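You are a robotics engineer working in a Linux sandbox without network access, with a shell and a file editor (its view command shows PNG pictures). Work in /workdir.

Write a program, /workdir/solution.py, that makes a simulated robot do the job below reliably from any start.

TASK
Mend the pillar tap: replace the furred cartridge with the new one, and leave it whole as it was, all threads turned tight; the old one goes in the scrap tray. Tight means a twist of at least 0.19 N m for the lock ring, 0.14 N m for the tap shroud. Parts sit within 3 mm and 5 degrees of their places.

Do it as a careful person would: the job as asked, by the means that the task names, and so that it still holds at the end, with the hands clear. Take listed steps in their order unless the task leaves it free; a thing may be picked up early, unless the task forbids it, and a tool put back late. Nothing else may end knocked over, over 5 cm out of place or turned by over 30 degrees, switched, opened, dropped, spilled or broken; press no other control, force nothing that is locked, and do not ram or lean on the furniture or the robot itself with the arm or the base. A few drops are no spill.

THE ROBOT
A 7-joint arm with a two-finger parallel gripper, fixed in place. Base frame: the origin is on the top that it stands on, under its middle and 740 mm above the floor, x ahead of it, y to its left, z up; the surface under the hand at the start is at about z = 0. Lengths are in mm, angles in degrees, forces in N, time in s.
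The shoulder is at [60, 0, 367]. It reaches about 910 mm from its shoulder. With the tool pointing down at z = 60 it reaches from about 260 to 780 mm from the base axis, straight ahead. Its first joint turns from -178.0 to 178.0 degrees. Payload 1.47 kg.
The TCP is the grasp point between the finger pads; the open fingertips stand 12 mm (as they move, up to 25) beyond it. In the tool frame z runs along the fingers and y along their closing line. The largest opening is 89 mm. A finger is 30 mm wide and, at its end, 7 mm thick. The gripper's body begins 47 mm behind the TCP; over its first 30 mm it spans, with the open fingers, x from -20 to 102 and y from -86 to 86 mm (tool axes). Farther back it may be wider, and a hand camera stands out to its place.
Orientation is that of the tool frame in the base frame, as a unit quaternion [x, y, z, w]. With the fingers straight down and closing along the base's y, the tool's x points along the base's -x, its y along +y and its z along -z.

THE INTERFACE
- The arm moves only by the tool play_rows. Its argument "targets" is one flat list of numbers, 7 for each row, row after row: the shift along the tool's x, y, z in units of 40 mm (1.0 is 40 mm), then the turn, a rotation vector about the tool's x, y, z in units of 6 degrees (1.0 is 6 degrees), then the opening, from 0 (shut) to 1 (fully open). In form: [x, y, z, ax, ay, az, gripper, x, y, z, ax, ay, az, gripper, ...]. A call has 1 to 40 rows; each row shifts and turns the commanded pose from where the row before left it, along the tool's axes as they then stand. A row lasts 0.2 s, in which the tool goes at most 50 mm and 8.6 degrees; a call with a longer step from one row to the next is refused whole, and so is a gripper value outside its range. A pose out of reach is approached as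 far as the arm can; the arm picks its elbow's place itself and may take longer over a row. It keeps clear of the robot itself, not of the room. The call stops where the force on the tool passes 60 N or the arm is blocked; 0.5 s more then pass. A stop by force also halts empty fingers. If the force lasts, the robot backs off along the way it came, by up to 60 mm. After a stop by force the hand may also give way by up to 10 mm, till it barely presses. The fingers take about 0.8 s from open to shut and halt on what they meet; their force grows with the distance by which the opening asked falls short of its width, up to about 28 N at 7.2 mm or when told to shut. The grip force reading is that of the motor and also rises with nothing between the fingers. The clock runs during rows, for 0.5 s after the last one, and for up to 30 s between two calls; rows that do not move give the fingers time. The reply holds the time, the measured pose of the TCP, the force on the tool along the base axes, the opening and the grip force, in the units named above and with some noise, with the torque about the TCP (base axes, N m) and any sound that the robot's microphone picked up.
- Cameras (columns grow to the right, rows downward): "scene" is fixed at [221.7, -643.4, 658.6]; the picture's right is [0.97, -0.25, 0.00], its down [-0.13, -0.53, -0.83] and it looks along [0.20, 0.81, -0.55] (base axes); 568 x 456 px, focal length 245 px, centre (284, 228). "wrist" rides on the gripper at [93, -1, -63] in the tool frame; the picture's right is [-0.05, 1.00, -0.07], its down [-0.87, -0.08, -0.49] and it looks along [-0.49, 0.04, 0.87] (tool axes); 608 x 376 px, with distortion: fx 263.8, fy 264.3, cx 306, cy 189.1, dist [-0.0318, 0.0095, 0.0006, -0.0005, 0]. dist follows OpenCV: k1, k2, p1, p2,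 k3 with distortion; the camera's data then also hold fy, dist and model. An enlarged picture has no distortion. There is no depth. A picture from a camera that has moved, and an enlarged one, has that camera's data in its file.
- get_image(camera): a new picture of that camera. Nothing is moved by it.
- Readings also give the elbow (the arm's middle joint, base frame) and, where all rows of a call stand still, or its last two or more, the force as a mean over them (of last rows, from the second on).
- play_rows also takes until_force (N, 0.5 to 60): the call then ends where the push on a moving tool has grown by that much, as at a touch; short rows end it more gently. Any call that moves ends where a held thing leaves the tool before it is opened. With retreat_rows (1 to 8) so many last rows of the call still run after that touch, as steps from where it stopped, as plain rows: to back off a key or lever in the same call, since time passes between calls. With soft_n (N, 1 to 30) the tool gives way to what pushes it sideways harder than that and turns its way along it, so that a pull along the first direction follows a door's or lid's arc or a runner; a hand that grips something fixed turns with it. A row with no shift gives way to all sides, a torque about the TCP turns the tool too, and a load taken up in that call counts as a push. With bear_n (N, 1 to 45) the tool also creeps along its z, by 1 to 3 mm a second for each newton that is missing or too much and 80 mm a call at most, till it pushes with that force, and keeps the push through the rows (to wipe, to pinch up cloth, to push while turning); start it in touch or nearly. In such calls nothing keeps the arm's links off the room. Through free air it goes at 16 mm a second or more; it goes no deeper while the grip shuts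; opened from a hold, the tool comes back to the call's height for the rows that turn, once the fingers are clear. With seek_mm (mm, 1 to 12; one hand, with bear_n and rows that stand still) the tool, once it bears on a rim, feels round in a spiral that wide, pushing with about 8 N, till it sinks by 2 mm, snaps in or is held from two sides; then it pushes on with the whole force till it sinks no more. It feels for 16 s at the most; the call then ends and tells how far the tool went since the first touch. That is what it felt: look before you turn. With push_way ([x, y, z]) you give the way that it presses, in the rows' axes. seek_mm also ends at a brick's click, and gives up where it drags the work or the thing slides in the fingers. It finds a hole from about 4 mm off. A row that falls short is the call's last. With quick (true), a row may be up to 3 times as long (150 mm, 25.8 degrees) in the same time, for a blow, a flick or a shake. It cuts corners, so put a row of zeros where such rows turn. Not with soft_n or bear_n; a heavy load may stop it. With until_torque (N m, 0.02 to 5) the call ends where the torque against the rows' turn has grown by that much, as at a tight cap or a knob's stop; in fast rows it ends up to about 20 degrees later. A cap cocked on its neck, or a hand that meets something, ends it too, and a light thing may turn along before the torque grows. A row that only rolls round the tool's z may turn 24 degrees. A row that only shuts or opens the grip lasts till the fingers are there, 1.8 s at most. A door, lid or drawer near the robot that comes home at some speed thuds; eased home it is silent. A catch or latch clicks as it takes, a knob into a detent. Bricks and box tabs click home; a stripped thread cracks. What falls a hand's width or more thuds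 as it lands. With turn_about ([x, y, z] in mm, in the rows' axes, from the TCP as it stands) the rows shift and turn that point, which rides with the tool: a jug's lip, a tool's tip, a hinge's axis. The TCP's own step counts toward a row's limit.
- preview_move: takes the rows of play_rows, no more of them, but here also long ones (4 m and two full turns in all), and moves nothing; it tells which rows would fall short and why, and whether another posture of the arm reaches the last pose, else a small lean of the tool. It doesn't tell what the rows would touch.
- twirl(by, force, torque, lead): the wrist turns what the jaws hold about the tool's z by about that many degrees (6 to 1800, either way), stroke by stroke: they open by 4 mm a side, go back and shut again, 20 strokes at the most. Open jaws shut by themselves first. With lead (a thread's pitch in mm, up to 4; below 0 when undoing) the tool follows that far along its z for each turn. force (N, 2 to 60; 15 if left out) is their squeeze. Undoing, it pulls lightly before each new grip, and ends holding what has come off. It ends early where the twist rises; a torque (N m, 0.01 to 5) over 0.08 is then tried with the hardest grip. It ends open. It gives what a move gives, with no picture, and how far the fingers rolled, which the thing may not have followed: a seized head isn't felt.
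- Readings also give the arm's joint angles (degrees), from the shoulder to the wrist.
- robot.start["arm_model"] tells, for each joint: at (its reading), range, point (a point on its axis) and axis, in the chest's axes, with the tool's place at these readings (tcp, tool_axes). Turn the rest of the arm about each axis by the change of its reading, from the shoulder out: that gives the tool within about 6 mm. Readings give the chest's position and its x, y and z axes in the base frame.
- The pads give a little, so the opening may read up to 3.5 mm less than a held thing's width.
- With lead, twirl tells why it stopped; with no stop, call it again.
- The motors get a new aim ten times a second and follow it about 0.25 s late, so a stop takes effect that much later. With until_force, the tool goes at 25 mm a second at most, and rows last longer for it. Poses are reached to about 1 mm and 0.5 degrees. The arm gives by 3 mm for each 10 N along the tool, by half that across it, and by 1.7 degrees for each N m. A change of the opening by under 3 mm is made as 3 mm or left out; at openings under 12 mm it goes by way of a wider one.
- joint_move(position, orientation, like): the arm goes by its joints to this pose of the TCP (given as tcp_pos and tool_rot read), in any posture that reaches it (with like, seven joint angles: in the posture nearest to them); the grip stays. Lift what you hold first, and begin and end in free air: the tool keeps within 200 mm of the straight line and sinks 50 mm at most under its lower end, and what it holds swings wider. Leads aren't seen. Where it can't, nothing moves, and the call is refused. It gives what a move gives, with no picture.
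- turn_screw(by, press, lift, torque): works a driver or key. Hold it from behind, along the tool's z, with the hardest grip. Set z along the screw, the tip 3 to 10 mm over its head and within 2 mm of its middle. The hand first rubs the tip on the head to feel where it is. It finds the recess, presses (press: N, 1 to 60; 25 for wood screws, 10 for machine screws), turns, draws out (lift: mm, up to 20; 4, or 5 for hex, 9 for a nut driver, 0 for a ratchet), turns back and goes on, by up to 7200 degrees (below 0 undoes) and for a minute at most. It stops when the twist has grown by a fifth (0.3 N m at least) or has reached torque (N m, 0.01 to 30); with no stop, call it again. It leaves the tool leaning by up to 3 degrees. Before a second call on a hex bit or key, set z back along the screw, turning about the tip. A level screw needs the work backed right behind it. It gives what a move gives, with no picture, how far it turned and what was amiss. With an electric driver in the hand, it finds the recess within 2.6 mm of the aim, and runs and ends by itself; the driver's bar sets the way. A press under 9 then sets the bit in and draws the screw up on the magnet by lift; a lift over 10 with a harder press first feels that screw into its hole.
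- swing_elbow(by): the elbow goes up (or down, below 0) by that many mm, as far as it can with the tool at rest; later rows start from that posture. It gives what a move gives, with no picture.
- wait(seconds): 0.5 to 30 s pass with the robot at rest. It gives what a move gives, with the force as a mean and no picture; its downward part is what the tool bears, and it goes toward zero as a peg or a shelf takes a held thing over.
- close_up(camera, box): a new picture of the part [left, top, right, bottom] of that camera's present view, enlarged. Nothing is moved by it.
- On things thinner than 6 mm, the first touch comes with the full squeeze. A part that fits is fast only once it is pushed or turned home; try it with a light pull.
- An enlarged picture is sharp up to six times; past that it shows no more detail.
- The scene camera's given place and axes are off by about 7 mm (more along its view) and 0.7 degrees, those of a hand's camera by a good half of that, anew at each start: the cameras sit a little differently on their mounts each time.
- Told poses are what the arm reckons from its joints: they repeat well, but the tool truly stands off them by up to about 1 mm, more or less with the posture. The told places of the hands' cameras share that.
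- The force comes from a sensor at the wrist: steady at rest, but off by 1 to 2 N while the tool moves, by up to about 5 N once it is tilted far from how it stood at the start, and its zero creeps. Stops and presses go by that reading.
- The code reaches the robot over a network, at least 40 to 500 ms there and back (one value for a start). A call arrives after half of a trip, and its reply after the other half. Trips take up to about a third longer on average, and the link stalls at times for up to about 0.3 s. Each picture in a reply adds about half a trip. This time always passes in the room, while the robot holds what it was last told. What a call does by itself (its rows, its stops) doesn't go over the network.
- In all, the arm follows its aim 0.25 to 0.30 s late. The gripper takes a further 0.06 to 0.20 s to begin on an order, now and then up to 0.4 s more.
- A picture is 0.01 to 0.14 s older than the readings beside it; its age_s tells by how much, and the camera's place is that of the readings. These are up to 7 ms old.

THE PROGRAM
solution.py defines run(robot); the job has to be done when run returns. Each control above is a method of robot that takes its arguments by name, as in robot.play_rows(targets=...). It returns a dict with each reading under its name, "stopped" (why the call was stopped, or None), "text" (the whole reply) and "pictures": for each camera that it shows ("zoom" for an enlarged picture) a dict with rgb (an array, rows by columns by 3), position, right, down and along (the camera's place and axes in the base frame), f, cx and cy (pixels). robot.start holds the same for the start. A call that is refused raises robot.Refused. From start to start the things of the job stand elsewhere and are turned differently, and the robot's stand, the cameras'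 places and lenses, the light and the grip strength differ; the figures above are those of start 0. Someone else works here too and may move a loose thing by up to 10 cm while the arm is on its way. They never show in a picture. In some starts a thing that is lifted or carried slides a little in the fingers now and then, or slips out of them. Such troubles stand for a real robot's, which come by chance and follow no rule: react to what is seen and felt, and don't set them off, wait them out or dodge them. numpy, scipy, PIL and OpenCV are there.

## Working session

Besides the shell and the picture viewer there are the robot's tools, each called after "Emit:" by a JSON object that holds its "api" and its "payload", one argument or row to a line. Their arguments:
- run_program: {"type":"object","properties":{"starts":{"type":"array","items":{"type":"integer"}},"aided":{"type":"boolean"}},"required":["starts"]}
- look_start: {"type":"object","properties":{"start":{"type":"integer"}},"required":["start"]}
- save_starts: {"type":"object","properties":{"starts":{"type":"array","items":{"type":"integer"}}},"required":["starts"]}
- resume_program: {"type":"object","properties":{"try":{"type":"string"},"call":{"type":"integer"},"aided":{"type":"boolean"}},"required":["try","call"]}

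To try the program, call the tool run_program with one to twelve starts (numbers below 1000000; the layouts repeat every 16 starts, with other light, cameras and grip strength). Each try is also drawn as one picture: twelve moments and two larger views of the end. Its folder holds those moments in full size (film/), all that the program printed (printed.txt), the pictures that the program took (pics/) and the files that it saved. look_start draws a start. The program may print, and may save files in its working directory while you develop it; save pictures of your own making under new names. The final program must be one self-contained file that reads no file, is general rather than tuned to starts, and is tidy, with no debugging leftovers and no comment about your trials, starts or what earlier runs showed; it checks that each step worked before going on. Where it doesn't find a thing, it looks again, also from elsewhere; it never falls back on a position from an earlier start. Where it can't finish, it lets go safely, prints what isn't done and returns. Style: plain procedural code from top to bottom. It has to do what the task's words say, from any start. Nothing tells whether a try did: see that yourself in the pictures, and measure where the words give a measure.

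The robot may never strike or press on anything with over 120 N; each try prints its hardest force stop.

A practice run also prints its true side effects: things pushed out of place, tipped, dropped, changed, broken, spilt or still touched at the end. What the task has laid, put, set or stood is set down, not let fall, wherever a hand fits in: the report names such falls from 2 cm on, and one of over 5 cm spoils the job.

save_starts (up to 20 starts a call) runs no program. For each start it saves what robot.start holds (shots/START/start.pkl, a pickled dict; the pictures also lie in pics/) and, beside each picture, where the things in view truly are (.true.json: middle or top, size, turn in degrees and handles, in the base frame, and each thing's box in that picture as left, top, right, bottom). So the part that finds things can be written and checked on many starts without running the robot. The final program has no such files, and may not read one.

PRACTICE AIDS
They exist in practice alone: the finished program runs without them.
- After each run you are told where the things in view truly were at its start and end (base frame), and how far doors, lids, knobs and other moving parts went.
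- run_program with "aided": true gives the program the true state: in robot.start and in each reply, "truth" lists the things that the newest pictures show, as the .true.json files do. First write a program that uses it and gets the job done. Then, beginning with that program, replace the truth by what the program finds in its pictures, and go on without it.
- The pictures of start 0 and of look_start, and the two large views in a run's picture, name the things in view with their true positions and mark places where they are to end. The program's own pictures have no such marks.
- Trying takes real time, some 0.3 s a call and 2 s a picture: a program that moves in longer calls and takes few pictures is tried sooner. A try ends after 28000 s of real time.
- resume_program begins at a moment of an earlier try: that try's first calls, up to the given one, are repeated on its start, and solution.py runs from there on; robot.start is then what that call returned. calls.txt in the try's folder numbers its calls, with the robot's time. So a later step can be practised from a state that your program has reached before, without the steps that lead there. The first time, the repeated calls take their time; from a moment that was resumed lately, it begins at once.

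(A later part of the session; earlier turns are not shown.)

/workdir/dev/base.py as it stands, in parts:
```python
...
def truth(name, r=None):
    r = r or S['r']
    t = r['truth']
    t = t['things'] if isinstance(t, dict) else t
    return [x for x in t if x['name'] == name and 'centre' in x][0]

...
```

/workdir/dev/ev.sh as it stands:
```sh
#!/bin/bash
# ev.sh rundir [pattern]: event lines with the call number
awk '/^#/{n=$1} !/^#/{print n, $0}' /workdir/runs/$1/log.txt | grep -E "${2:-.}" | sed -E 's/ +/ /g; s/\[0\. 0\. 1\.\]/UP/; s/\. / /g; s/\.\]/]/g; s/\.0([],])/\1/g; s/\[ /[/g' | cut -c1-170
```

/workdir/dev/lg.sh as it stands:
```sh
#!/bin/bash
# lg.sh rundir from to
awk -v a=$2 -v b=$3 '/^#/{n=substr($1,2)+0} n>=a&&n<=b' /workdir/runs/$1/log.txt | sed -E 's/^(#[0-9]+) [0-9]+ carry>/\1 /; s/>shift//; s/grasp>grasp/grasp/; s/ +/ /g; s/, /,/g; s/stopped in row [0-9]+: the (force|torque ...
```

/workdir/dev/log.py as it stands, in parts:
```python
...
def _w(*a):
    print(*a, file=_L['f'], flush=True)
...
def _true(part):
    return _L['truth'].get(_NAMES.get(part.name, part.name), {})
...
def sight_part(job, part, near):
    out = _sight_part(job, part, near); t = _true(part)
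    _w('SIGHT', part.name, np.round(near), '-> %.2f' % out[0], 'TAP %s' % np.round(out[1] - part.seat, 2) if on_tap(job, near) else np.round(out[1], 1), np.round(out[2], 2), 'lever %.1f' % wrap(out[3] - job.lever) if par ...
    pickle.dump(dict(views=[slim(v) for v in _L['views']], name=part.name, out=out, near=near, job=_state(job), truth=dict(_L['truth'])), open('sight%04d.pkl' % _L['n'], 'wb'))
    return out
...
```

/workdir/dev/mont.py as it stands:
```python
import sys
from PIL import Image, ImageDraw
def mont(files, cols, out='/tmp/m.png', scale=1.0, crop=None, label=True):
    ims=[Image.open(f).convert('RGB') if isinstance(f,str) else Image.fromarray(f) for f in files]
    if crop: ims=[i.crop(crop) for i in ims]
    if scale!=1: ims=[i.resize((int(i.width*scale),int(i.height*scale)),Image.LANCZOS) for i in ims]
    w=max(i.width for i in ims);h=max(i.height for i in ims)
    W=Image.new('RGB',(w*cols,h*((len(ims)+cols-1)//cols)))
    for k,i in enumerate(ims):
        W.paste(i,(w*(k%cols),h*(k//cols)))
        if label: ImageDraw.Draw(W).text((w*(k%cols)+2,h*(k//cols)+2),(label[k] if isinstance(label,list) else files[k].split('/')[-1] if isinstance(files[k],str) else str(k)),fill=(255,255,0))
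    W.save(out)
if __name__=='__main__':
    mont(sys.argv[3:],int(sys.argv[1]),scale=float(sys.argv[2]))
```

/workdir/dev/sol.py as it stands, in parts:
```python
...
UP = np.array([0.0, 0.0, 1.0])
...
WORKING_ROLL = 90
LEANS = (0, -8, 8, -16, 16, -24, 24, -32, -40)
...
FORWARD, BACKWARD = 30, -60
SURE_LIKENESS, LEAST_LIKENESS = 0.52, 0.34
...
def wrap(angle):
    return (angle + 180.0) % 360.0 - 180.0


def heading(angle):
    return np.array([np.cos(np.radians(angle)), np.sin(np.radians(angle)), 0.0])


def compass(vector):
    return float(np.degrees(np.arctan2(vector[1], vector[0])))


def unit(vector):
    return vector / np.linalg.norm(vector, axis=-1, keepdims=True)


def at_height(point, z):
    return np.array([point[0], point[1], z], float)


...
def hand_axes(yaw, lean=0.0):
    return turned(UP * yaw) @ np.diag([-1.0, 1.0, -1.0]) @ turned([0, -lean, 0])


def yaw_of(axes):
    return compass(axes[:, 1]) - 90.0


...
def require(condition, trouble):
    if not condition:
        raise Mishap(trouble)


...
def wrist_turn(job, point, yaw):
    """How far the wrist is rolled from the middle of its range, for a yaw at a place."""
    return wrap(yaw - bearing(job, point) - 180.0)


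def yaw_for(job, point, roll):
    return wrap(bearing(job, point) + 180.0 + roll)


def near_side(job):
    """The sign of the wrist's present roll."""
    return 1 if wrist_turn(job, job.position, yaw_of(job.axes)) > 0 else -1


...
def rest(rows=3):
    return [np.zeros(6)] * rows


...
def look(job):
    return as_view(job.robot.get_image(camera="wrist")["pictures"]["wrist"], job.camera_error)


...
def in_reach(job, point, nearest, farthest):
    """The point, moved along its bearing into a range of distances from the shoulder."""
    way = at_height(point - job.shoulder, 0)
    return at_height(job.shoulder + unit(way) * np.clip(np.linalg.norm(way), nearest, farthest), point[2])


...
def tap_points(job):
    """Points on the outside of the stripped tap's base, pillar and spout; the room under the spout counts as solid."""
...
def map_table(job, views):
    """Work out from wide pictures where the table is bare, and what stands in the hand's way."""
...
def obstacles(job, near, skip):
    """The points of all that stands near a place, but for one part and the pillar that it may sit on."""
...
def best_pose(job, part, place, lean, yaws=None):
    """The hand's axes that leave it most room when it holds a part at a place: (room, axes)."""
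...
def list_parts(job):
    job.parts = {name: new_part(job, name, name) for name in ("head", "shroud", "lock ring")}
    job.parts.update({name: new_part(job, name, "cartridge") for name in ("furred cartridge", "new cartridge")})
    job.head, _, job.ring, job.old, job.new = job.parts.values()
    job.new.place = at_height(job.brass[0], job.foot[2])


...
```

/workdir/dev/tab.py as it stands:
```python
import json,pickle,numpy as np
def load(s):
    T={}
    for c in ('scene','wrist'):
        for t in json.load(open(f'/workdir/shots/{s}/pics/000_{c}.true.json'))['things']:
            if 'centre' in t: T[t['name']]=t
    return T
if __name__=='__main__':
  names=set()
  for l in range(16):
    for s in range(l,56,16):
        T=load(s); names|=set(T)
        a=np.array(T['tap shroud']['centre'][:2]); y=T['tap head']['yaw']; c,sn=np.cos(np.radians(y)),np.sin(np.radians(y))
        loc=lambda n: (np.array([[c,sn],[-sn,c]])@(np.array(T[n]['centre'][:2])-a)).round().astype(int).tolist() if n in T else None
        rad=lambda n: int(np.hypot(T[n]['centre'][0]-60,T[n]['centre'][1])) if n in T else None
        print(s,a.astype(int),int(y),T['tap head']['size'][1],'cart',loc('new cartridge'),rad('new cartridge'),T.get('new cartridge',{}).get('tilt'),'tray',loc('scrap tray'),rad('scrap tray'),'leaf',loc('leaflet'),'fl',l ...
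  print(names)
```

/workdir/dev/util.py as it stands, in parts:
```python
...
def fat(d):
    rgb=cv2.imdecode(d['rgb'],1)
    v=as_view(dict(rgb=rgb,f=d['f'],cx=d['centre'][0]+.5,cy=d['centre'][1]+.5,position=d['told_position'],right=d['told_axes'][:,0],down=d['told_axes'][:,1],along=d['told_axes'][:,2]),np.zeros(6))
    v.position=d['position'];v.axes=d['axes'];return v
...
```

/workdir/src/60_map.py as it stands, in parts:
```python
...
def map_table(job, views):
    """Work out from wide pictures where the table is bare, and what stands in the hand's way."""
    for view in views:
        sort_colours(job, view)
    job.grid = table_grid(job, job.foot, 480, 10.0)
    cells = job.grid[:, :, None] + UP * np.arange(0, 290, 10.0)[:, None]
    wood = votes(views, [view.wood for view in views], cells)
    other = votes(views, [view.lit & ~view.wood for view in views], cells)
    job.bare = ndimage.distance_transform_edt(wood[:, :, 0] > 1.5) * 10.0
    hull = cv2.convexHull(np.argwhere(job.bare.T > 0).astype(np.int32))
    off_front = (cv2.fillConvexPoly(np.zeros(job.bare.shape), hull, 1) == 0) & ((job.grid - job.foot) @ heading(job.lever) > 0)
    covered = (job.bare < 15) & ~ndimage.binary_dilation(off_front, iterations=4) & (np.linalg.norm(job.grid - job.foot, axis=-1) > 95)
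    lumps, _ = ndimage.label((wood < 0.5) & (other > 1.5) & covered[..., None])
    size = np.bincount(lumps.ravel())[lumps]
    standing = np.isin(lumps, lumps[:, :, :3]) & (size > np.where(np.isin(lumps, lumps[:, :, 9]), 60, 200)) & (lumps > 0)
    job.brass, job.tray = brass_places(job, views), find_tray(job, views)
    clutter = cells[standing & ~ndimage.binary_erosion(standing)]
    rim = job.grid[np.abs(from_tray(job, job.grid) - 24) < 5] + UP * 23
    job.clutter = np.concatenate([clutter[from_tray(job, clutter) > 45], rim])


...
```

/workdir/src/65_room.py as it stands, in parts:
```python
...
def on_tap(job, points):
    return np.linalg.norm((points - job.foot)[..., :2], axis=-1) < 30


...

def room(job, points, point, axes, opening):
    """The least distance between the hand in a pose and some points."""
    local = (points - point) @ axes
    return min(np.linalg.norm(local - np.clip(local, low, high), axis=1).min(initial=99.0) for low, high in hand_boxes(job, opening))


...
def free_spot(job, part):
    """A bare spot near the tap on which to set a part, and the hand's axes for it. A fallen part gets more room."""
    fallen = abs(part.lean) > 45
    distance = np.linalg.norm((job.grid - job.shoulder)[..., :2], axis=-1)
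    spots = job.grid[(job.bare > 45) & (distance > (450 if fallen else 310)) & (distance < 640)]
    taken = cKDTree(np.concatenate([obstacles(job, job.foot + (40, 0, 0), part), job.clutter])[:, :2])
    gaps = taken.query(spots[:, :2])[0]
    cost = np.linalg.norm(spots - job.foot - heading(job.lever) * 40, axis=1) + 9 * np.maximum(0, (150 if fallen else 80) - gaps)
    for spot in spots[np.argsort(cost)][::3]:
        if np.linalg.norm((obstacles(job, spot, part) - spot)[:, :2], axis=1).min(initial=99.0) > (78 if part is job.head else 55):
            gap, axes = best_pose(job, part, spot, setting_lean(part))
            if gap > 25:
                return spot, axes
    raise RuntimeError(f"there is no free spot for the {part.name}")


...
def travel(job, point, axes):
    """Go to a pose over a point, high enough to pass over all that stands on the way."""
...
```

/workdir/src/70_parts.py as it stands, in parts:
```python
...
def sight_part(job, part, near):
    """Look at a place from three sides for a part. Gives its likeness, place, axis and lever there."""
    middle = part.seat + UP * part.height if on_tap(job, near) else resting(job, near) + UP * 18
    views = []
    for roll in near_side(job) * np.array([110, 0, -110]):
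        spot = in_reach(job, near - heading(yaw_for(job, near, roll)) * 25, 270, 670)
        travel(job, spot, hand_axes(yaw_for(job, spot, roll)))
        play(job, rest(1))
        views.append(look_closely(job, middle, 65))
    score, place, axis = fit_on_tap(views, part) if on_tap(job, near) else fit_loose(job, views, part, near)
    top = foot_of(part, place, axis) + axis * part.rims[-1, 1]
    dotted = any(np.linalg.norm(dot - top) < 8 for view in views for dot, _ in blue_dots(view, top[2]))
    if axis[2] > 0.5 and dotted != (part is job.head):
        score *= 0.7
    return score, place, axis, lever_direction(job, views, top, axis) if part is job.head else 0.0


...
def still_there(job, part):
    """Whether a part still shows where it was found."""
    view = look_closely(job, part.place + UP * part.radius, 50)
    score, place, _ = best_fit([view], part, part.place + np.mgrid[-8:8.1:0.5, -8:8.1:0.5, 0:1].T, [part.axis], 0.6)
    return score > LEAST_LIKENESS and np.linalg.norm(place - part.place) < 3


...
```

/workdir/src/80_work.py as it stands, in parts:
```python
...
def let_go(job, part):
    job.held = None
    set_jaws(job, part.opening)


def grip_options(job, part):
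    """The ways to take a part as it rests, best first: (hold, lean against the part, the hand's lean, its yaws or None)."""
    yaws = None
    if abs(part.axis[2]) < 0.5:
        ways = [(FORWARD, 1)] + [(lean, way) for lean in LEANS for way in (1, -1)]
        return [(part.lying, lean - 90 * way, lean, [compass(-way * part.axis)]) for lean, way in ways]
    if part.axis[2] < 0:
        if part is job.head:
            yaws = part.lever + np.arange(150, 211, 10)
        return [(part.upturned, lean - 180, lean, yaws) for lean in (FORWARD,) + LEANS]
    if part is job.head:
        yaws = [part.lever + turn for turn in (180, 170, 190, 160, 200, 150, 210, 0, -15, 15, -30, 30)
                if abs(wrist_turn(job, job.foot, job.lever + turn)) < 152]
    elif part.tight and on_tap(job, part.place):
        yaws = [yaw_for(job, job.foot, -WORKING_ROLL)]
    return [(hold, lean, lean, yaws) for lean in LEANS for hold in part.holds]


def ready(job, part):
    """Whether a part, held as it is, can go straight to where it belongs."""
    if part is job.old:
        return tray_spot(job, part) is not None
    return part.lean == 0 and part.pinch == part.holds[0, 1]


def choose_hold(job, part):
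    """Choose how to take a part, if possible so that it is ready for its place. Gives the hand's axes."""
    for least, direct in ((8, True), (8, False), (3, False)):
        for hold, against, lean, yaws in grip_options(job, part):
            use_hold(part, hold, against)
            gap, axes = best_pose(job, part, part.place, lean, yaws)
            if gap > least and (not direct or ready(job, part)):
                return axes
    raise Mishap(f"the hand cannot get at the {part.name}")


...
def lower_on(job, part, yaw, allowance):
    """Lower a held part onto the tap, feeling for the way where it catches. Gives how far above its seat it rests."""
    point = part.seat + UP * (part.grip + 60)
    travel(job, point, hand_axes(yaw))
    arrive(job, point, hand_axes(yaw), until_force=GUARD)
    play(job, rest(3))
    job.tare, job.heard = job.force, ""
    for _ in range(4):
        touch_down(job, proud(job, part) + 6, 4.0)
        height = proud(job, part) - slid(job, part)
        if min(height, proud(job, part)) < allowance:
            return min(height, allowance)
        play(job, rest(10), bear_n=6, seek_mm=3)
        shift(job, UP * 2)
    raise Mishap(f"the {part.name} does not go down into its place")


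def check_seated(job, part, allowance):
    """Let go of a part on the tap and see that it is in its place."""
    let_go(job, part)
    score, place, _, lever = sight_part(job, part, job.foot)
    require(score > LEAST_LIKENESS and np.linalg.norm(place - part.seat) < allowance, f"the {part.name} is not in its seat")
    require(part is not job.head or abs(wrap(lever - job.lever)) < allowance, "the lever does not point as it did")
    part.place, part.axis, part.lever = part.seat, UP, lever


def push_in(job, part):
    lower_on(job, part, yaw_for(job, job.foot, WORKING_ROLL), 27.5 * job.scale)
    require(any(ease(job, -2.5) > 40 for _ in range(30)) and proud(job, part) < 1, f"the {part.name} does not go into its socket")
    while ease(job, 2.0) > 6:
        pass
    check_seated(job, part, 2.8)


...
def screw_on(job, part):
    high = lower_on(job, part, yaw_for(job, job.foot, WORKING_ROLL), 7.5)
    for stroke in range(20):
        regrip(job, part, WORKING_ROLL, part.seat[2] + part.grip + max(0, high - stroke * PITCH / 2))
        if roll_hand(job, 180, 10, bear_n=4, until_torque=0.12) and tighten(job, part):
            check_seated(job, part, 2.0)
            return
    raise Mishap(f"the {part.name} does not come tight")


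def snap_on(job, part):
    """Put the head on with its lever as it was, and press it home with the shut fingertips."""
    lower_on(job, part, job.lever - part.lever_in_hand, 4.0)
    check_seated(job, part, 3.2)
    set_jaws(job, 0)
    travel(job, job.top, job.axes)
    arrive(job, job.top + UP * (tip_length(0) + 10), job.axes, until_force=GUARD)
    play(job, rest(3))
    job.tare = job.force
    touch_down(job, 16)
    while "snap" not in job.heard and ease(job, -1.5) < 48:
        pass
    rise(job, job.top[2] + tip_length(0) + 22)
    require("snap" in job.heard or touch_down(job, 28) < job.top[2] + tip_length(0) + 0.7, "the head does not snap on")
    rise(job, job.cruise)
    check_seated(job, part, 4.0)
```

```bash
cd /workdir && dev/lg.sh 028_start0 253 270 | cut -c1-150; dev/lg.sh 028_start14 241 256 | cut -c1-150;  dev/lg.sh 028_start4 192 205 | cut -c1-100; dev/lg.sh 028_start7 264 270 | cut -c1-150
```

```text
#253 push_in>lower_on>arrive p [468.6,89.6,221.3] y-77.7 F [0.0,-0.1,-0.4] T 0.0 w 16.0 | new cartridge [468,90,194] y94 t1 in(1,-0,27)
#254 push_in>lower_on p [468.7,89.6,221.4] y-77.7 F [-0.3,0.1,-0.4] T 0.0 w 16.0 | 
#255 push_in>lower_on>touch_down p [468.5,89.6,186.9] y-77.7 F [-0.3,-0.1,0.4] T 0.01 w 16.0 STOP | new cartridge [468,90,160] y94 t1 in(1,-0,27)
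SLID new cartridge -1.8
LOWER_ON new cartridge 27.3
#257 push_in><genexpr>>ease p [468.6,89.6,186.9] y-77.7 F [-2.4,-0.4,5.0] T -0.01 w 16.0 | 
#258 push_in><genexpr>>ease p [469.1,89.0,185.3] y-77.7 F [-1.9,-0.6,6.4] T 0.0 w 16.0 | new cartridge [469,90,158] y94 t1 in(1,0,27)
#259 push_in><genexpr>>ease p [469.3,88.9,184.0] y-77.7 F [-3.0,-1.7,9.7] T 0.0 w 16.0 | new cartridge [469,89,157] y94 t0 in(0,-0,27)
#260 push_in><genexpr>>ease p [469.3,88.7,182.7] y-77.7 F [-3.3,-0.5,11.7] T -0.01 w 16.0 | new cartridge [469,89,155] y94 t0 in(0,-0,28)
#261 push_in><genexpr>>ease p [468.8,88.7,180.5] y-77.7 F [-1.7,-0.6,11.6] T -0.01 w 16.0 | new cartridge [469,89,153] y94 t0 in(0,0,28)
#262 push_in><genexpr>>ease p [469.0,88.8,178.5] y-77.7 F [-1.7,-0.7,11.9] T 0.0 w 16.0 | new cartridge [469,89,151] y94 t0 in(0,-0,27)
#263 push_in><genexpr>>ease p [468.5,88.6,175.2] y-77.7 F [-1.6,-0.4,11.8] T 0.0 w 16.0 | new cartridge [469,89,148] y94 t0 in(0,0,27)
#264 push_in><genexpr>>ease p [468.5,88.8,173.3] y-77.7 F [-1.2,-0.3,11.8] T -0.01 w 16.0 | new cartridge [468,89,146] y94 t0 in(0,-1,27)
#265 push_in><genexpr>>ease p [468.5,88.8,170.6] y-77.7 F [-1.1,-0.5,11.8] T 0.0 w 16.0 | new cartridge [468,89,144] y94 t0 in(0,-1,27)
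#266 push_in><genexpr>>ease p [468.6,88.8,168.7] y-77.7 F [-1.4,-0.2,11.8] T 0.01 w 16.0 | new cartridge [468,89,141] y94 t0 in(0,-1,28)
#267 push_in><genexpr>>ease p [468.4,88.6,165.4] y-77.7 F [-1.3,0.7,11.8] T 0.01 w 16.0 | new cartridge [468,89,138] y94 t0 in(0,-1,27)
#268 push_in><genexpr>>ease p [468.5,88.6,163.4] y-77.7 F [0.1,-0.5,11.8] T 0.0 w 16.0 | new cartridge [468,89,137] y94 t0 in(0,-1,26)
#269 push_in><genexpr>>ease p [468.6,88.5,160.5] y-77.7 F [-0.5,0.9,11.9] T 0.0 w 16.0 | new cartridge [468,89,134] y94 t1 in(0,-1,26)
#270 push_in><genexpr>>ease p [468.5,88.7,159.9] y-77.7 F [-0.9,-0.8,14.7] T 0.01 w 16.0 | new cartridge [468,89,133] y94 t0 in(0,-1,27)
#241 push_in>lower_on p [433.8,-278.7,218.7] y-127.1 F [-0.4,-0.0,-0.6] T 0.0 w 16.4 | new cartridge [433,-279,191] y53 t2 in(-1,-0,28)
#242 push_in>lower_on>touch_down p [433.7,-278.8,184.1] y-127.1 F [1.6,-1.8,-2.5] T 0.01 w 16.4 STOP | new cartridge [433,-280,157] y53 t2 in(-1,0,27)
SLID new cartridge -1.8
LOWER_ON new cartridge 27.7
#244 push_in><genexpr>>ease p [433.9,-278.9,184.0] y-127.1 F [-0.6,-0.2,2.3] T 0.0 w 16.4 | new cartridge [433,-280,156] y53 t2 in(-1,-0,28)
#245 push_in><genexpr>>ease p [433.9,-279.1,181.4] y-127.1 F [-0.2,-0.0,2.2] T 0.0 w 16.4 | new cartridge [433,-280,154] y53 t2 in(-1,-0,27)
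#246 push_in><genexpr>>ease p [434.4,-278.8,180.2] y-127.2 F [-0.9,0.2,4.5] T 0.0 w 16.4 | new cartridge [433,-280,153] y53 t2 in(-2,-0,27)
#247 push_in><genexpr>>ease p [434.6,-279.3,178.0] y-127.2 F [-0.2,-0.5,4.4] T 0.0 w 16.4 | new cartridge [433,-280,150] y53 t2 in(-2,-1,28)
#248 push_in><genexpr>>ease p [434.5,-279.1,175.2] y-127.2 F [-0.2,0.1,5.1] T -0.01 w 16.4 | new cartridge [434,-280,148] y53 t2 in(-1,0,27)
#249 push_in><genexpr>>ease p [434.5,-279.3,172.3] y-127.2 F [0.1,-0.1,4.8] T 0.01 w 16.4 | new cartridge [433,-280,145] y53 t2 in(-1,-1,27)
#250 push_in><genexpr>>ease p [434.4,-279.3,170.5] y-127.0 F [0.5,0.6,5.0] T 0.01 w 16.4 | new cartridge [433,-280,143] y53 t2 in(-1,-1,27)
#251 push_in><genexpr>>ease p [434.4,-279.1,167.7] y-127.0 F [-0.2,-0.4,4.6] T 0.0 w 16.4 | new cartridge [433,-280,140] y53 t2 in(-2,-1,28)
#252 push_in><genexpr>>ease p [434.7,-278.9,165.1] y-127.0 F [-0.4,0.9,4.8] T 0.0 w 16.4 | new cartridge [434,-280,137] y53 t2 in(-1,0,28)
#253 push_in><genexpr>>ease p [434.5,-278.8,163.3] y-127.0 F [0.1,-0.0,5.0] T -0.01 w 16.4 | new cartridge [434,-280,136] y53 t2 in(-1,0,27)
#254 push_in><genexpr>>ease p [434.8,-278.9,159.6] y-127.0 F [-1.0,0.9,5.0] T -0.01 w 16.4 | new cartridge [434,-280,132] y53 t2 in(-1,0,28)
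#255 push_in><genexpr>>ease p [434.8,-278.8,158.1] y-127.0 F [0.3,0.9,5.9] T -0.01 w 16.4 | new cartridge [434,-280,130] y53 t2 in(-1,0,28)
#256 push_in><genexpr>>ease p [434.9,-278.7,158.1] y-127.1 F [-2.1,1.2,10.9] T 0.0 w 16.4 | 
#192 pick_up>grasp>set_jaws p [125.9,638.0,158.6] y-6.1 F [-0.2,-0.0,0.5] T 0.01 w 15.9 | 
#193 pick_up>pull_out>ease p [125.9,638.0,158.6] y-6.1 F [-0.2,1.8,-3.8] T 0.0 w 15.9 | 
#194 pick_up>pull_out>ease p [125.3,638.1,161.3] y-6.1 F [0.4,-0.8,-6.0] T 0.0 w 15.9 | 
#195 pick_up>pull_out>ease p [125.4,638.4,163.5] y-6.1 F [-0.1,0.3,-6.0] T -0.01 w 15.9 | 
#196 pick_up>pull_out>ease p [125.4,638.0,166.3] y-6.1 F [-0.3,-0.2,-6.3] T 0.0 w 15.9 | 
#197 pick_up>pull_out>ease p [125.8,638.5,169.4] y-6.1 F [-0.4,-0.0,-6.1] T 0.0 w 15.9 | 
#198 pick_up>pull_out>ease p [125.6,638.4,171.3] y-6.1 F [-0.3,0.1,-6.2] T 0.0 w 15.9 | 
#199 pick_up>pull_out>ease p [125.8,638.1,174.4] y-6.1 F [-0.2,-0.2,-6.2] T 0.0 w 15.9 | 
#200 pick_up>pull_out>ease p [125.8,638.1,176.3] y-6.1 F [-0.3,-0.0,-6.2] T 0.0 w 15.9 | 
#201 pick_up>pull_out>ease p [125.8,637.9,179.3] y-6.1 F [-0.2,-0.1,-6.1] T -0.01 w 15.9 | 
#202 pick_up>pull_out>ease p [126.0,638.3,183.1] y-6.1 F [-0.3,-0.3,-4.3] T -0.01 w 15.9 | 
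#203 pick_up>pull_out>ease p [125.8,638.1,184.7] y-6.1 F [-0.2,-0.0,-3.7] T -0.01 w 15.9 | 
#204 pick_up>pull_out>ease p [125.9,638.3,188.6] y-6.1 F [-0.2,0.1,-0.2] T 0.0 w 15.9 | 
#205 pick_up>pull_out>ease p [125.7,638.0,191.0] y-6.1 F [-0.3,0.1,-0.4] T -0.01 w 15.9 | 
#264 push_in>lower_on>arrive p [438.6,-16.9,214.3] y-92.5 F [-0.3,0.7,0.4] T 0.02 w 15.3 | new cartridge [438,-18,186] y-16 t1 in(-1,-1,28)
#265 push_in>lower_on p [438.7,-16.8,214.5] y-92.5 F [-0.3,0.7,0.4] T 0.02 w 15.3 | 
#266 push_in>lower_on>touch_down p [437.8,-16.5,181.9] y-92.5 F [-0.3,1.0,-0.3] T 0.01 w 15.3 STOP | new cartridge [438,-18,153] y-16 t2 in(-1,0,29)
SLID new cartridge -0.8
#268 push_in>lower_on p [438.7,-15.3,155.4] y-91.5 F [-1.4,2.0,4.3] T 0.01 w 15.3 stopped in row 10: it sank and bears again,or is held from two sides
#269 push_in>lower_on p [438.4,-15.2,156.9] y-91.5 F [0.0,1.5,-0.8] T 0.01 w 15.3 | new cartridge [438,-16,128] y-14 t1 in(-1,-0,29)
#270 push_in>lower_on>touch_down p [438.8,-15.3,155.3] y-91.5 F [-0.4,1.0,1.0] T 0.02 w 15.3 STOP | new cartridge [438,-17,127] y-14 t1 in(-1,-0,28)
SLID new cartridge 0.2
LOWER_ON new cartridge 0.3
```

```bash
cd /workdir && cat >> dev/util.py <<'E'
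np.set_printoptions(suppress=True,precision=2,linewidth=170)
NAMES={'head':'tap head','shroud':'tap shroud'}
def rejob(fn):
    d=pickle.load(open(fn,'rb')); job=SimpleNamespace(**d['job']); job.held=None
    job.tap=tap_points(job); job.views=[fat(v) for v in d['views']]; job.truth=d['truth']; job.d=d
    if 'first' in d:
        job.survey=[fat(v) for v in d['first']]; map_table(job,job.survey); job.first_clutter=job.clutter; b=job.brass; map_table(job,job.views); job.brass=b
    else: job.brass=[job.foot]; job.clutter=np.zeros((0,3))
    list_parts(job); return job
def heightmap(job,P,k=1):
    im=np.zeros((960,960,3),np.uint8)
    for p in P[np.argsort(P[:,2])]:
        c=cv2.applyColorMap(np.uint8([[np.clip(p[2],0,255)]]),cv2.COLORMAP_JET)[0,0][::-1].tolist()
        u=(p-job.foot)[:2]+480; cv2.rectangle(im,(int(u[0])-4,960-int(u[1])-4),(int(u[0])+4,960-int(u[1])+4),c,-1)
    for n,t in job.truth.items():
        u=(np.array(t['centre'])-job.foot)[:2]+480; cv2.circle(im,(int(u[0]),960-int(u[1])),int(min(t['size'][:2])/2),(255,255,255),1); cv2.putText(im,n[-9:],(int(u[0]),960-int(u[1])),0,.5,(255,255,255))
    return im
E
cat > dev/t.py <<'E'
from util import *
job=rejob(glob.glob('runs/028_start0/survey*')[0])
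job.new.place=job.new.seat
h=job.head; h.place=np.array([318.5,-1.5,0]); h.lever=job.lever+139.8
P=obstacles(job,h.place,h)
for lean in (0,-16,16):
  print(lean,[(t,int(wrist_turn(job,h.place,h.lever+t)),int(best_pose(job,h,h.place,lean,[h.lever+t])[0])) for t in (140,160,180,200,220,-40,-20,0,20,40)])
mont([heightmap(job,np.r_[job.first_clutter,job.tap[::20]]),heightmap(job,np.r_[job.clutter,job.tap[::20]])],2,scale=.6)
E
python dev/t.py
```

```text
0 [(140, 0, 0), (160, 20, 0), (180, 40, 0), (200, 60, 0), (220, 80, 0), (-40, -179, -9), (-20, -159, -9), (0, -139, -1), (20, -119, -1), (40, -99, 0)]
-16 [(140, 0, -9), (160, 20, -9), (180, 40, -9), (200, 60, 0), (220, 80, 0), (-40, -179, -9), (-20, -159, -9), (0, -139, -1), (20, -119, -1), (40, -99, 0)]
16 [(140, 0, 0), (160, 20, 0), (180, 40, 0), (200, 60, 0), (220, 80, 0), (-40, -179, -9), (-20, -159, -9), (0, -139, -9), (20, -119, -1), (40, -99, 0)]
```

View /tmp/m.png

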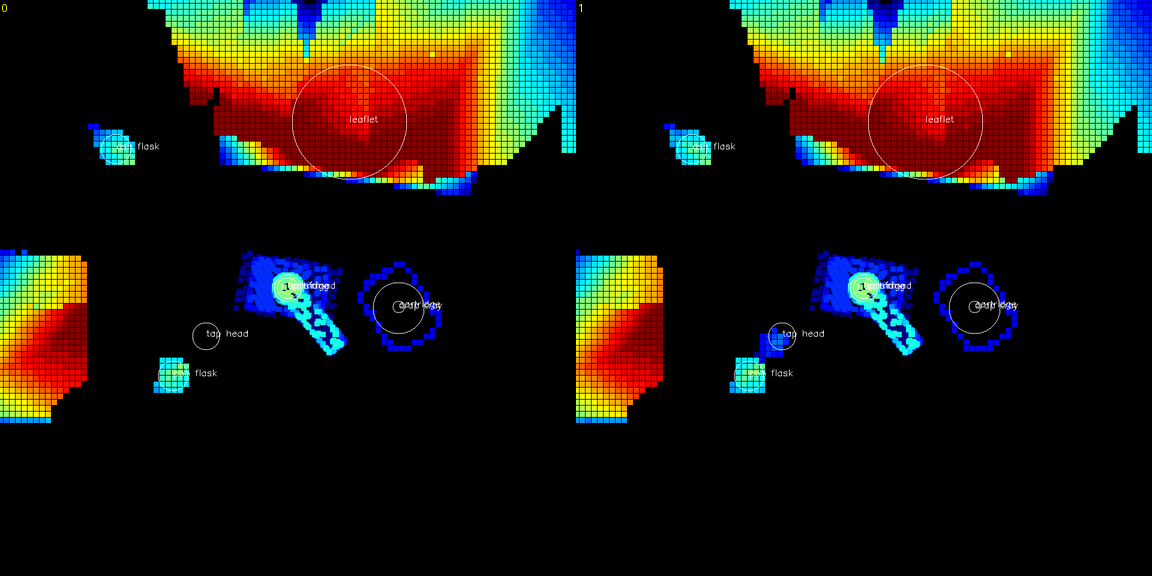

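```bash
cd /workdir && cat > dev/ed.py <<'E'
def sub(fn, old, new):
    fn='/workdir/src/'+fn; s=open(fn).read(); assert s.count(old)==1, (fn, s.count(old), old); open(fn,'w').write(s.replace(old,new))
def func(fn, name, new):
    import re
    fn='/workdir/src/'+fn; s=open(fn).read(); m=re.search(r'^def %s\(.*?(?=\n\n\n|\Z)'%name, s, re.S|re.M); assert m,name
    s=s[:m.start()]+new.strip('\n')+s[m.end():]
    open(fn,'w').write(s if s.endswith('\n') else s+'\n')
E
cat > dev/t.py <<'E'
from ed import *
sub('60_map.py','''    size = np.bincount(lumps.ravel())[lumps]
    standing = np.isin(lumps, lumps[:, :, :3]) & (size > np.where(np.isin(lumps, lumps[:, :, 9]), 60, 200)) & (lumps > 0)
''','''    standing = np.isin(lumps, lumps[:, :, :3]) & (np.bincount(lumps.ravel()) > 60)[lumps] & (lumps > 0)
    standing &= ndimage.binary_dilation(standing[:, :, 8:].any(-1))[..., None]
''')
sub('60_map.py','and what stands in the hand\'s way','where the tray is and what stands tall')
sub('65_room.py','''    cost = np.linalg.norm(spots - job.foot - heading(job.lever) * 40, axis=1) + 9 * np.maximum(0, (150 if fallen else 80) - gaps)
''','''    cost = np.linalg.norm(spots - in_reach(job, job.foot + heading(job.lever) * 120, 450, 520), axis=1)
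    cost += 5 * np.maximum(0, (150 if fallen else 100) - gaps)
''')
sub('65_room.py','''def room(job''','''def in_sight(job, part, point, position, axes):
    """Whether the camera of a hand in a pose has a free line to a point on a part."""
    way = unit(position + axes @ job.camera.place - point)
    offsets = obstacles(job, point, part) - point
    return not np.any((offsets @ way > 20) & (np.linalg.norm(np.cross(offsets, way), axis=1) < 12))


def room(job''')
sub('70_parts.py','''    views = []
    for roll in near_side(job) * np.array([110, 0, -110]):
        spot = in_reach(job, near - heading(yaw_for(job, near, roll)) * 25, 270, 670)
        travel(job, spot, hand_axes(yaw_for(job, spot, roll)))
''','''    poses, views = [], []
    for roll in near_side(job) * np.arange(120, -121, -30):
        spot = in_reach(job, at_height(near, job.cruise) - heading(yaw_for(job, near, roll)) * 25, 270, 670)
        poses.append((spot, hand_axes(yaw_for(job, spot, roll))))
    poses = [pose for pose in poses if in_sight(job, part, middle, *pose)] or poses
    for pose in (poses[0], poses[len(poses) // 2], poses[-1]):
        travel(job, *pose)
''')
sub('70_parts.py','''    """Whether a part still shows where it was found."""
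''','''    """Whether a part still shows where it was found, as far as the camera can tell from here."""
    if not in_sight(job, part, part.place + UP * part.radius, job.position, job.axes):
        return True
''')
func('80_work.py','grip_options','''
def grip_options(job, part):
    """The ways to take a part as it rests, best first: (hold, lean against the part, the hand's lean, its yaws or None)."""
    if abs(part.axis[2]) < 0.5:
        ways = [(FORWARD, 1)] + [(lean, way) for lean in LEANS for way in (1, -1)]
        return [(part.lying, lean - 90 * way, lean, [compass(-way * part.axis)]) for lean, way in ways]
    if part.axis[2] < 0:
        yaws = part.lever + np.arange(150, 211, 10) if part is job.head else None
        return [(part.upturned, lean - 180, lean, yaws) for lean in (FORWARD,) + LEANS]
    choices = [None]
    if part is job.head:
        choices = [[part.lever + end + turn] for turn in (0, -12, 12, -24, 24, -36, 36) for end in (180, 0)]
    elif part.tight and on_tap(job, part.place):
        choices = [[yaw_for(job, job.foot, -WORKING_ROLL)]]
    return [(hold, lean, lean, yaws) for lean in LEANS for hold in part.holds for yaws in choices]
''')
sub('80_work.py','''    return part.lean == 0 and''','''    if part is job.head and abs(wrist_turn(job, job.foot, job.lever - part.lever_in_hand)) > 152:
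        return False
    return part.lean == 0 and''')
sub('80_work.py','''            if gap > least and (not direct or ready(job, part)):
                return axes
''','''            if gap > least:
                part.lever_in_hand = part.lever - yaw_of(axes)
                if not direct or ready(job, part):
                    return axes
''')
func('80_work.py','check_seated','''
def check_seated(job, part, allowance):
    """Let go of a part on the tap and see that it stands no more than an allowance above its seat."""
    let_go(job, part)
    score, place, _, part.lever = sight_part(job, part, job.foot)
    offset = place - part.seat
    require(score > LEAST_LIKENESS and offset[2] < allowance and np.linalg.norm(offset[:2]) < 2.5, f"the {part.name} is not in its seat")
''')
sub('80_work.py','''    job.tare, job.heard = job.force, ""
''','''    job.tare, job.heard, part.place = job.force, "", part.seat
''')
sub('80_work.py','check_seated(job, part, 2.8)','check_seated(job, part, 2.0)')
sub('80_work.py','''    check_seated(job, part, 3.2)
''','''    check_seated(job, part, 3.5)
    require(abs(wrap(part.lever - job.lever)) < 2.5, "the lever does not point as it did")
''')
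sub('80_work.py','''    check_seated(job, part, 4.0)
''','''    check_seated(job, part, 2.0)
    require(abs(wrap(part.lever - job.lever)) < 4.0, "the lever turned as the head was pressed on")
''')
E
python dev/t.py; cat > dev/drop.py <<'E'


_D = dict(rng=None, left=None, done=set(), P=0.75)
_play = play
def play(job, steps, **options):
    if _D['rng'] is None:
        _D['rng'] = np.random.default_rng(int(abs(job.camera.f) * 1000) + SEED)
    part, rng = job.held, _D['rng']
    st = []; f = sys._getframe(1)
    while f: st.append(f.f_code.co_name); f = f.f_back
    if part is None or options or not ('travel' in st or 'rise' in st):
        if part is None: _D['left'] = None
        return _play(job, steps, **options)
    key = (part.name, bool(on_tap(job, job.new.place)))
    if key not in _D['done']:
        _D['done'].add(key)
        if rng.random() < _D['P']:
            _D['left'] = rng.uniform(10, 170) if on_tap(job, part.place) else rng.uniform(40, 330)
    if _D['left'] is not None:
        for k, s in enumerate(steps):
            _D['left'] -= np.linalg.norm(s[:3])
            if _D['left'] < 0:
                _D['left'] = None
                _play(job, steps[:k + 1]); job.held = None
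                job.opening = part.width + 5; p0 = job.position
                _play(job, (steps[k + 1:] + rest(4))[:4]); job.opening = 0; _play(job, rest(6)); look(job); _play(job, rest(1))
                t = _true(part); _w('DROP', part.name, (p0 - job.foot).round(), '->', (np.array(t.get('centre', job.foot)) - job.foot).round(), t.get('tilt'))
                job.held = part
                return _play(job, rest(1))
    return _play(job, steps)
SEED = 0
E
dev/build.sh dev/log.py dev/drop.py; cat > dev/t.py <<'E'
from util import *
import time
job=rejob(glob.glob('runs/028_start0/survey*')[0])
job.new.place=job.new.seat
h=job.head; h.place=np.array([318.5,-1.5,0]); h.lever=job.lever+139.8
t=time.time(); A=choose_hold(job,h); print(h.lean,wrist_turn(job,h.place,yaw_of(A)),ready(job,h),time.time()-t)
for lean in (0,-60,-90,-150):
    h.lean=lean; t=time.time(); s,A=free_spot(job,h); print(s,wrist_turn(job,s,yaw_of(A)),time.time()-t)
E
python dev/t.py
```

```text
16 64.33246694264602 False 1.0290133953094482
[458.69 -81.07   0.  ] 10.0 0.09685945510864258
[ 488.69 -161.07    0.  ] 90.0 0.04235434532165527
[ 488.69 -161.07    0.  ] 90.0 0.09504866600036621
[ 488.69 -161.07    0.  ] 90.0 0.042574167251586914
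```

Emit:
{"api": "run_program", "payload": {
  "starts": [1,2,3,6,8,15],
  "aided": true
}}

```text
start 1: the program ran to its end; ended at 243 s after 142 calls; force stops 1, the hardest at 74 N; side effects: green flask was pushed out of place; picture: runs/029_start1/film.png
truly, at the start (base frame, mm): new cartridge middle [462.0, 184.0, 25.0], turned -49.0 degrees; tap shroud middle [364.0, 108.0, 122.0], turned 98.0 degrees; tap head middle [367.0, 91.0, 157.0], turned 10.0 degrees; scrap tray top [546.0, 108.0, -3.0], turned -14.0 degrees; shampoo flask middle [293.0, -141.0, 53.0], turned -17.0 degrees; scrap tray middle [546.0, 108.0, 6.0], turned -14.0 degrees
truly, at the end (base frame, mm): new cartridge middle [462.0, 184.0, 25.0], turned -49.0 degrees; tap shroud middle [364.0, 108.0, 122.0], turned 97.0 degrees; tap head middle [348.0, -183.0, 10.0], turned -98.0 degrees; furred cartridge middle [364.0, 108.0, 127.0], turned 10.0 degrees; scrap tray top [546.0, 108.0, -3.0], turned -14.0 degrees; leaflet middle [352.0, 333.0, 133.0], turned 12.0 degrees; hand wash flask middle [69.0, 260.0, 53.0], turned -20.0 degrees
Trying again, as the head slipped
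Stopped, as the arm was stopped in row 3: the force on the tool passed its limit at 74 N (the readings are from after the stop); the commanded pose is now the measured one. Not done: take off the head; unscrew the shroud; unscrew the lock ring; put the furred cartridge in the scrap tray; push in the new cartridge; screw the lock ring tight; screw the shroud tight; snap on the head.

start 2: the program ran to its end; ended at 811 s after 473 calls; force stops 0; side effects: none; picture: runs/029_start2/film.png
truly, at the start (base frame, mm): new cartridge middle [431.0, -306.0, 23.0], turned -110.0 degrees; tap shroud middle [297.0, -276.0, 119.0], turned -43.0 degrees; tap head middle [285.0, -289.0, 155.0], turned -43.0 degrees; scrap tray top [355.0, -423.0, -6.0], turned 124.0 degrees; leaflet middle [483.0, -51.0, 117.0], turned -48.0 degrees; hand wash flask middle [184.0, 66.0, 50.0], turned -11.0 degrees
truly, at the end (base frame, mm): new cartridge middle [441.0, -156.0, 1.0], turned -146.0 degrees; lock ring middle [126.0, -317.0, -2.0], turned 87.0 degrees; tap shroud middle [216.0, -547.0, 7.0], turned 114.0 degrees; tap head middle [210.0, -428.0, 8.0], turned 49.0 degrees; furred cartridge middle [357.0, -424.0, 27.0], turned -118.0 degrees; scrap tray top [355.0, -423.0, -6.0], turned 124.0 degrees; leaflet middle [483.0, -51.0, 117.0], turned -48.0 degrees; scrap tray middle [355.0, -423.0, 2.0], turned 124.0 degrees
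Trying again, as the head slipped
Trying again, as the head slipped
Trying again, as the lock ring slipped
Trying again, as the new cartridge slipped
Trying again, as the hand cannot get at the new cartridge
Trying again, as the hand cannot get at the new cartridge
Trying again, as the hand cannot get at the new cartridge
Trying again, as the hand cannot get at the new cartridge
Stopped, as the hand cannot get at the new cartridge. Not done: push in the new cartridge; screw the lock ring tight; screw the shroud tight; snap on the head.

start 3: the program ran to its end; ended at 476 s after 317 calls; force stops 0; side effects: none; picture: runs/029_start3/film.png
truly, at the start (base frame, mm): new cartridge middle [657.0, 156.0, 31.0], turned -118.0 degrees; tap shroud middle [503.0, 98.0, 122.0], turned 159.0 degrees; tap head middle [502.0, 81.0, 155.0], turned -2.0 degrees; scrap tray top [787.0, 95.0, 4.0], turned 15.0 degrees; hand wash flask middle [285.0, 300.0, 60.0], turned 33.0 degrees; leaflet middle [604.0, 345.0, 124.0], turned -15.0 degrees
truly, at the end (base frame, mm): new cartridge middle [657.0, 156.0, 31.0], turned -118.0 degrees; tap shroud middle [503.0, 98.0, 122.0], turned 159.0 degrees; tap head middle [409.0, -49.0, 16.0], turned 169.0 degrees; furred cartridge middle [503.0, 98.0, 127.0], turned -2.0 degrees; scrap tray top [787.0, 95.0, 4.0], turned 15.0 degrees; hand wash flask middle [285.0, 300.0, 60.0], turned 33.0 degrees
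Trying again, as the head slipped
Trying again, as the hand cannot get at the head
Trying again, as the hand cannot get at the head
Trying again, as a pose is out of the arm's reach
Trying again, as a pose is out of the arm's reach
Stopped, as a pose is out of the arm's reach. Not done: take off the head; unscrew the shroud; unscrew the lock ring; put the furred cartridge in the scrap tray; push in the new cartridge; screw the lock ring tight; screw the shroud tight; snap on the head.

start 6: the program ran to its end; ended at 240 s after 132 calls; force stops 0; side effects: green flask was pushed out of place; picture: runs/029_start6/film.png
truly, at the start (base frame, mm): new cartridge middle [592.0, 31.0, 28.0], turned 161.0 degrees; tap shroud middle [419.0, 78.0, 124.0], turned 162.0 degrees; tap head middle [418.0, 60.0, 158.0], turned -4.0 degrees; scrap tray top [656.0, -21.0, -1.0], turned 84.0 degrees; leaflet middle [539.0, 291.0, 132.0], turned -18.0 degrees
truly, at the end (base frame, mm): new cartridge middle [592.0, 31.0, 28.0], turned 161.0 degrees; tap shroud middle [419.0, 78.0, 124.0], turned 162.0 degrees; tap head middle [49.0, -261.0, 13.0], turned -169.0 degrees; scrap tray top [656.0, -21.0, -1.0], turned 84.0 degrees; shampoo flask middle [240.0, -251.0, 56.0], turned 133.0 degrees
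Trying again, as the head slipped
Trying again, as a pose is out of the arm's reach
Trying again, as a pose is out of the arm's reach
Trying again, as a pose is out of the arm's reach
Trying again, as a pose is out of the arm's reach
Stopped, as a pose is out of the arm's reach. Not done: take off the head; unscrew the shroud; unscrew the lock ring; put the furred cartridge in the scrap tray; push in the new cartridge; screw the lock ring tight; screw the shroud tight; snap on the head.

start 8: the program ran to its end; ended at 752 s after 394 calls; force stops 1, the hardest at 60 N; side effects: old cartridge was dropped, not set down; picture: runs/029_start8/film.png
truly, at the start (base frame, mm): new cartridge middle [461.0, -5.0, 24.0], turned -173.0 degrees; tap shroud middle [529.0, 82.0, 119.0], turned -109.0 degrees; tap head middle [531.0, 65.0, 152.0], turned 7.0 degrees; scrap tray top [721.0, 184.0, -3.0], turned -80.0 degrees; shampoo flask middle [434.0, -174.0, 52.0], turned 20.0 degrees
truly, at the end (base frame, mm): new cartridge middle [461.0, -5.0, 24.0], turned -173.0 degrees; lock ring middle [369.0, -69.0, 0.0], turned -105.0 degrees; tap shroud middle [639.0, -168.0, 9.0], turned 44.0 degrees; tap head middle [566.0, -76.0, 9.0], turned 99.0 degrees; furred cartridge middle [849.0, 250.0, 3.0], turned -62.0 degrees; scrap tray top [721.0, 184.0, -3.0], turned -80.0 degrees; leaflet middle [517.0, 390.0, 132.0], turned 7.0 degrees
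Trying again, as the head slipped
Trying again, as the head slipped
Trying again, as the shroud slipped
Trying again, as the lock ring slipped
Trying again, as the furred cartridge slipped
Stopped, as the arm was stopped in row 13: the force on the tool passed its limit at 60 N (the readings are from after the stop); the commanded pose is now the measured one. Not done: put the furred cartridge in the scrap tray; push in the new cartridge; screw the lock ring tight; screw the shroud tight; snap on the head.

start 15: the program ran to its end; ended at 329 s after 202 calls; force stops 0; side effects: none; picture: runs/029_start15/film.png
truly, at the start (base frame, mm): new cartridge middle [459.0, 294.0, 28.0], turned -40.0 degrees; tap shroud middle [436.0, 373.0, 127.0], turned -73.0 degrees; tap head middle [426.0, 388.0, 163.0], turned -148.0 degrees; scrap tray top [280.0, 351.0, -1.0], turned 83.0 degrees; leaflet middle [466.0, 89.0, 118.0], turned -161.0 degrees
truly, at the end (base frame, mm): new cartridge middle [459.0, 294.0, 28.0], turned -40.0 degrees; tap shroud middle [436.0, 373.0, 127.0], turned -74.0 degrees; tap head middle [285.0, 453.0, 12.0], turned 93.0 degrees; scrap tray top [281.0, 363.0, -1.0], turned 84.0 degrees; scrap tray middle [281.0, 363.0, 7.0], turned 84.0 degrees; shampoo flask middle [422.0, 629.0, 55.0], turned -121.0 degrees
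Trying again, as the head slipped
Trying again, as something is in the hand's way
Trying again, as something is in the hand's way
Trying again, as the hand cannot get at the head
Trying again, as something is in the hand's way
Stopped, as something is in the hand's way. Not done: take off the head; unscrew the shroud; unscrew the lock ring; put the furred cartridge in the scrap tray; push in the new cartridge; screw the lock ring tight; screw the shroud tight; snap on the head.
```

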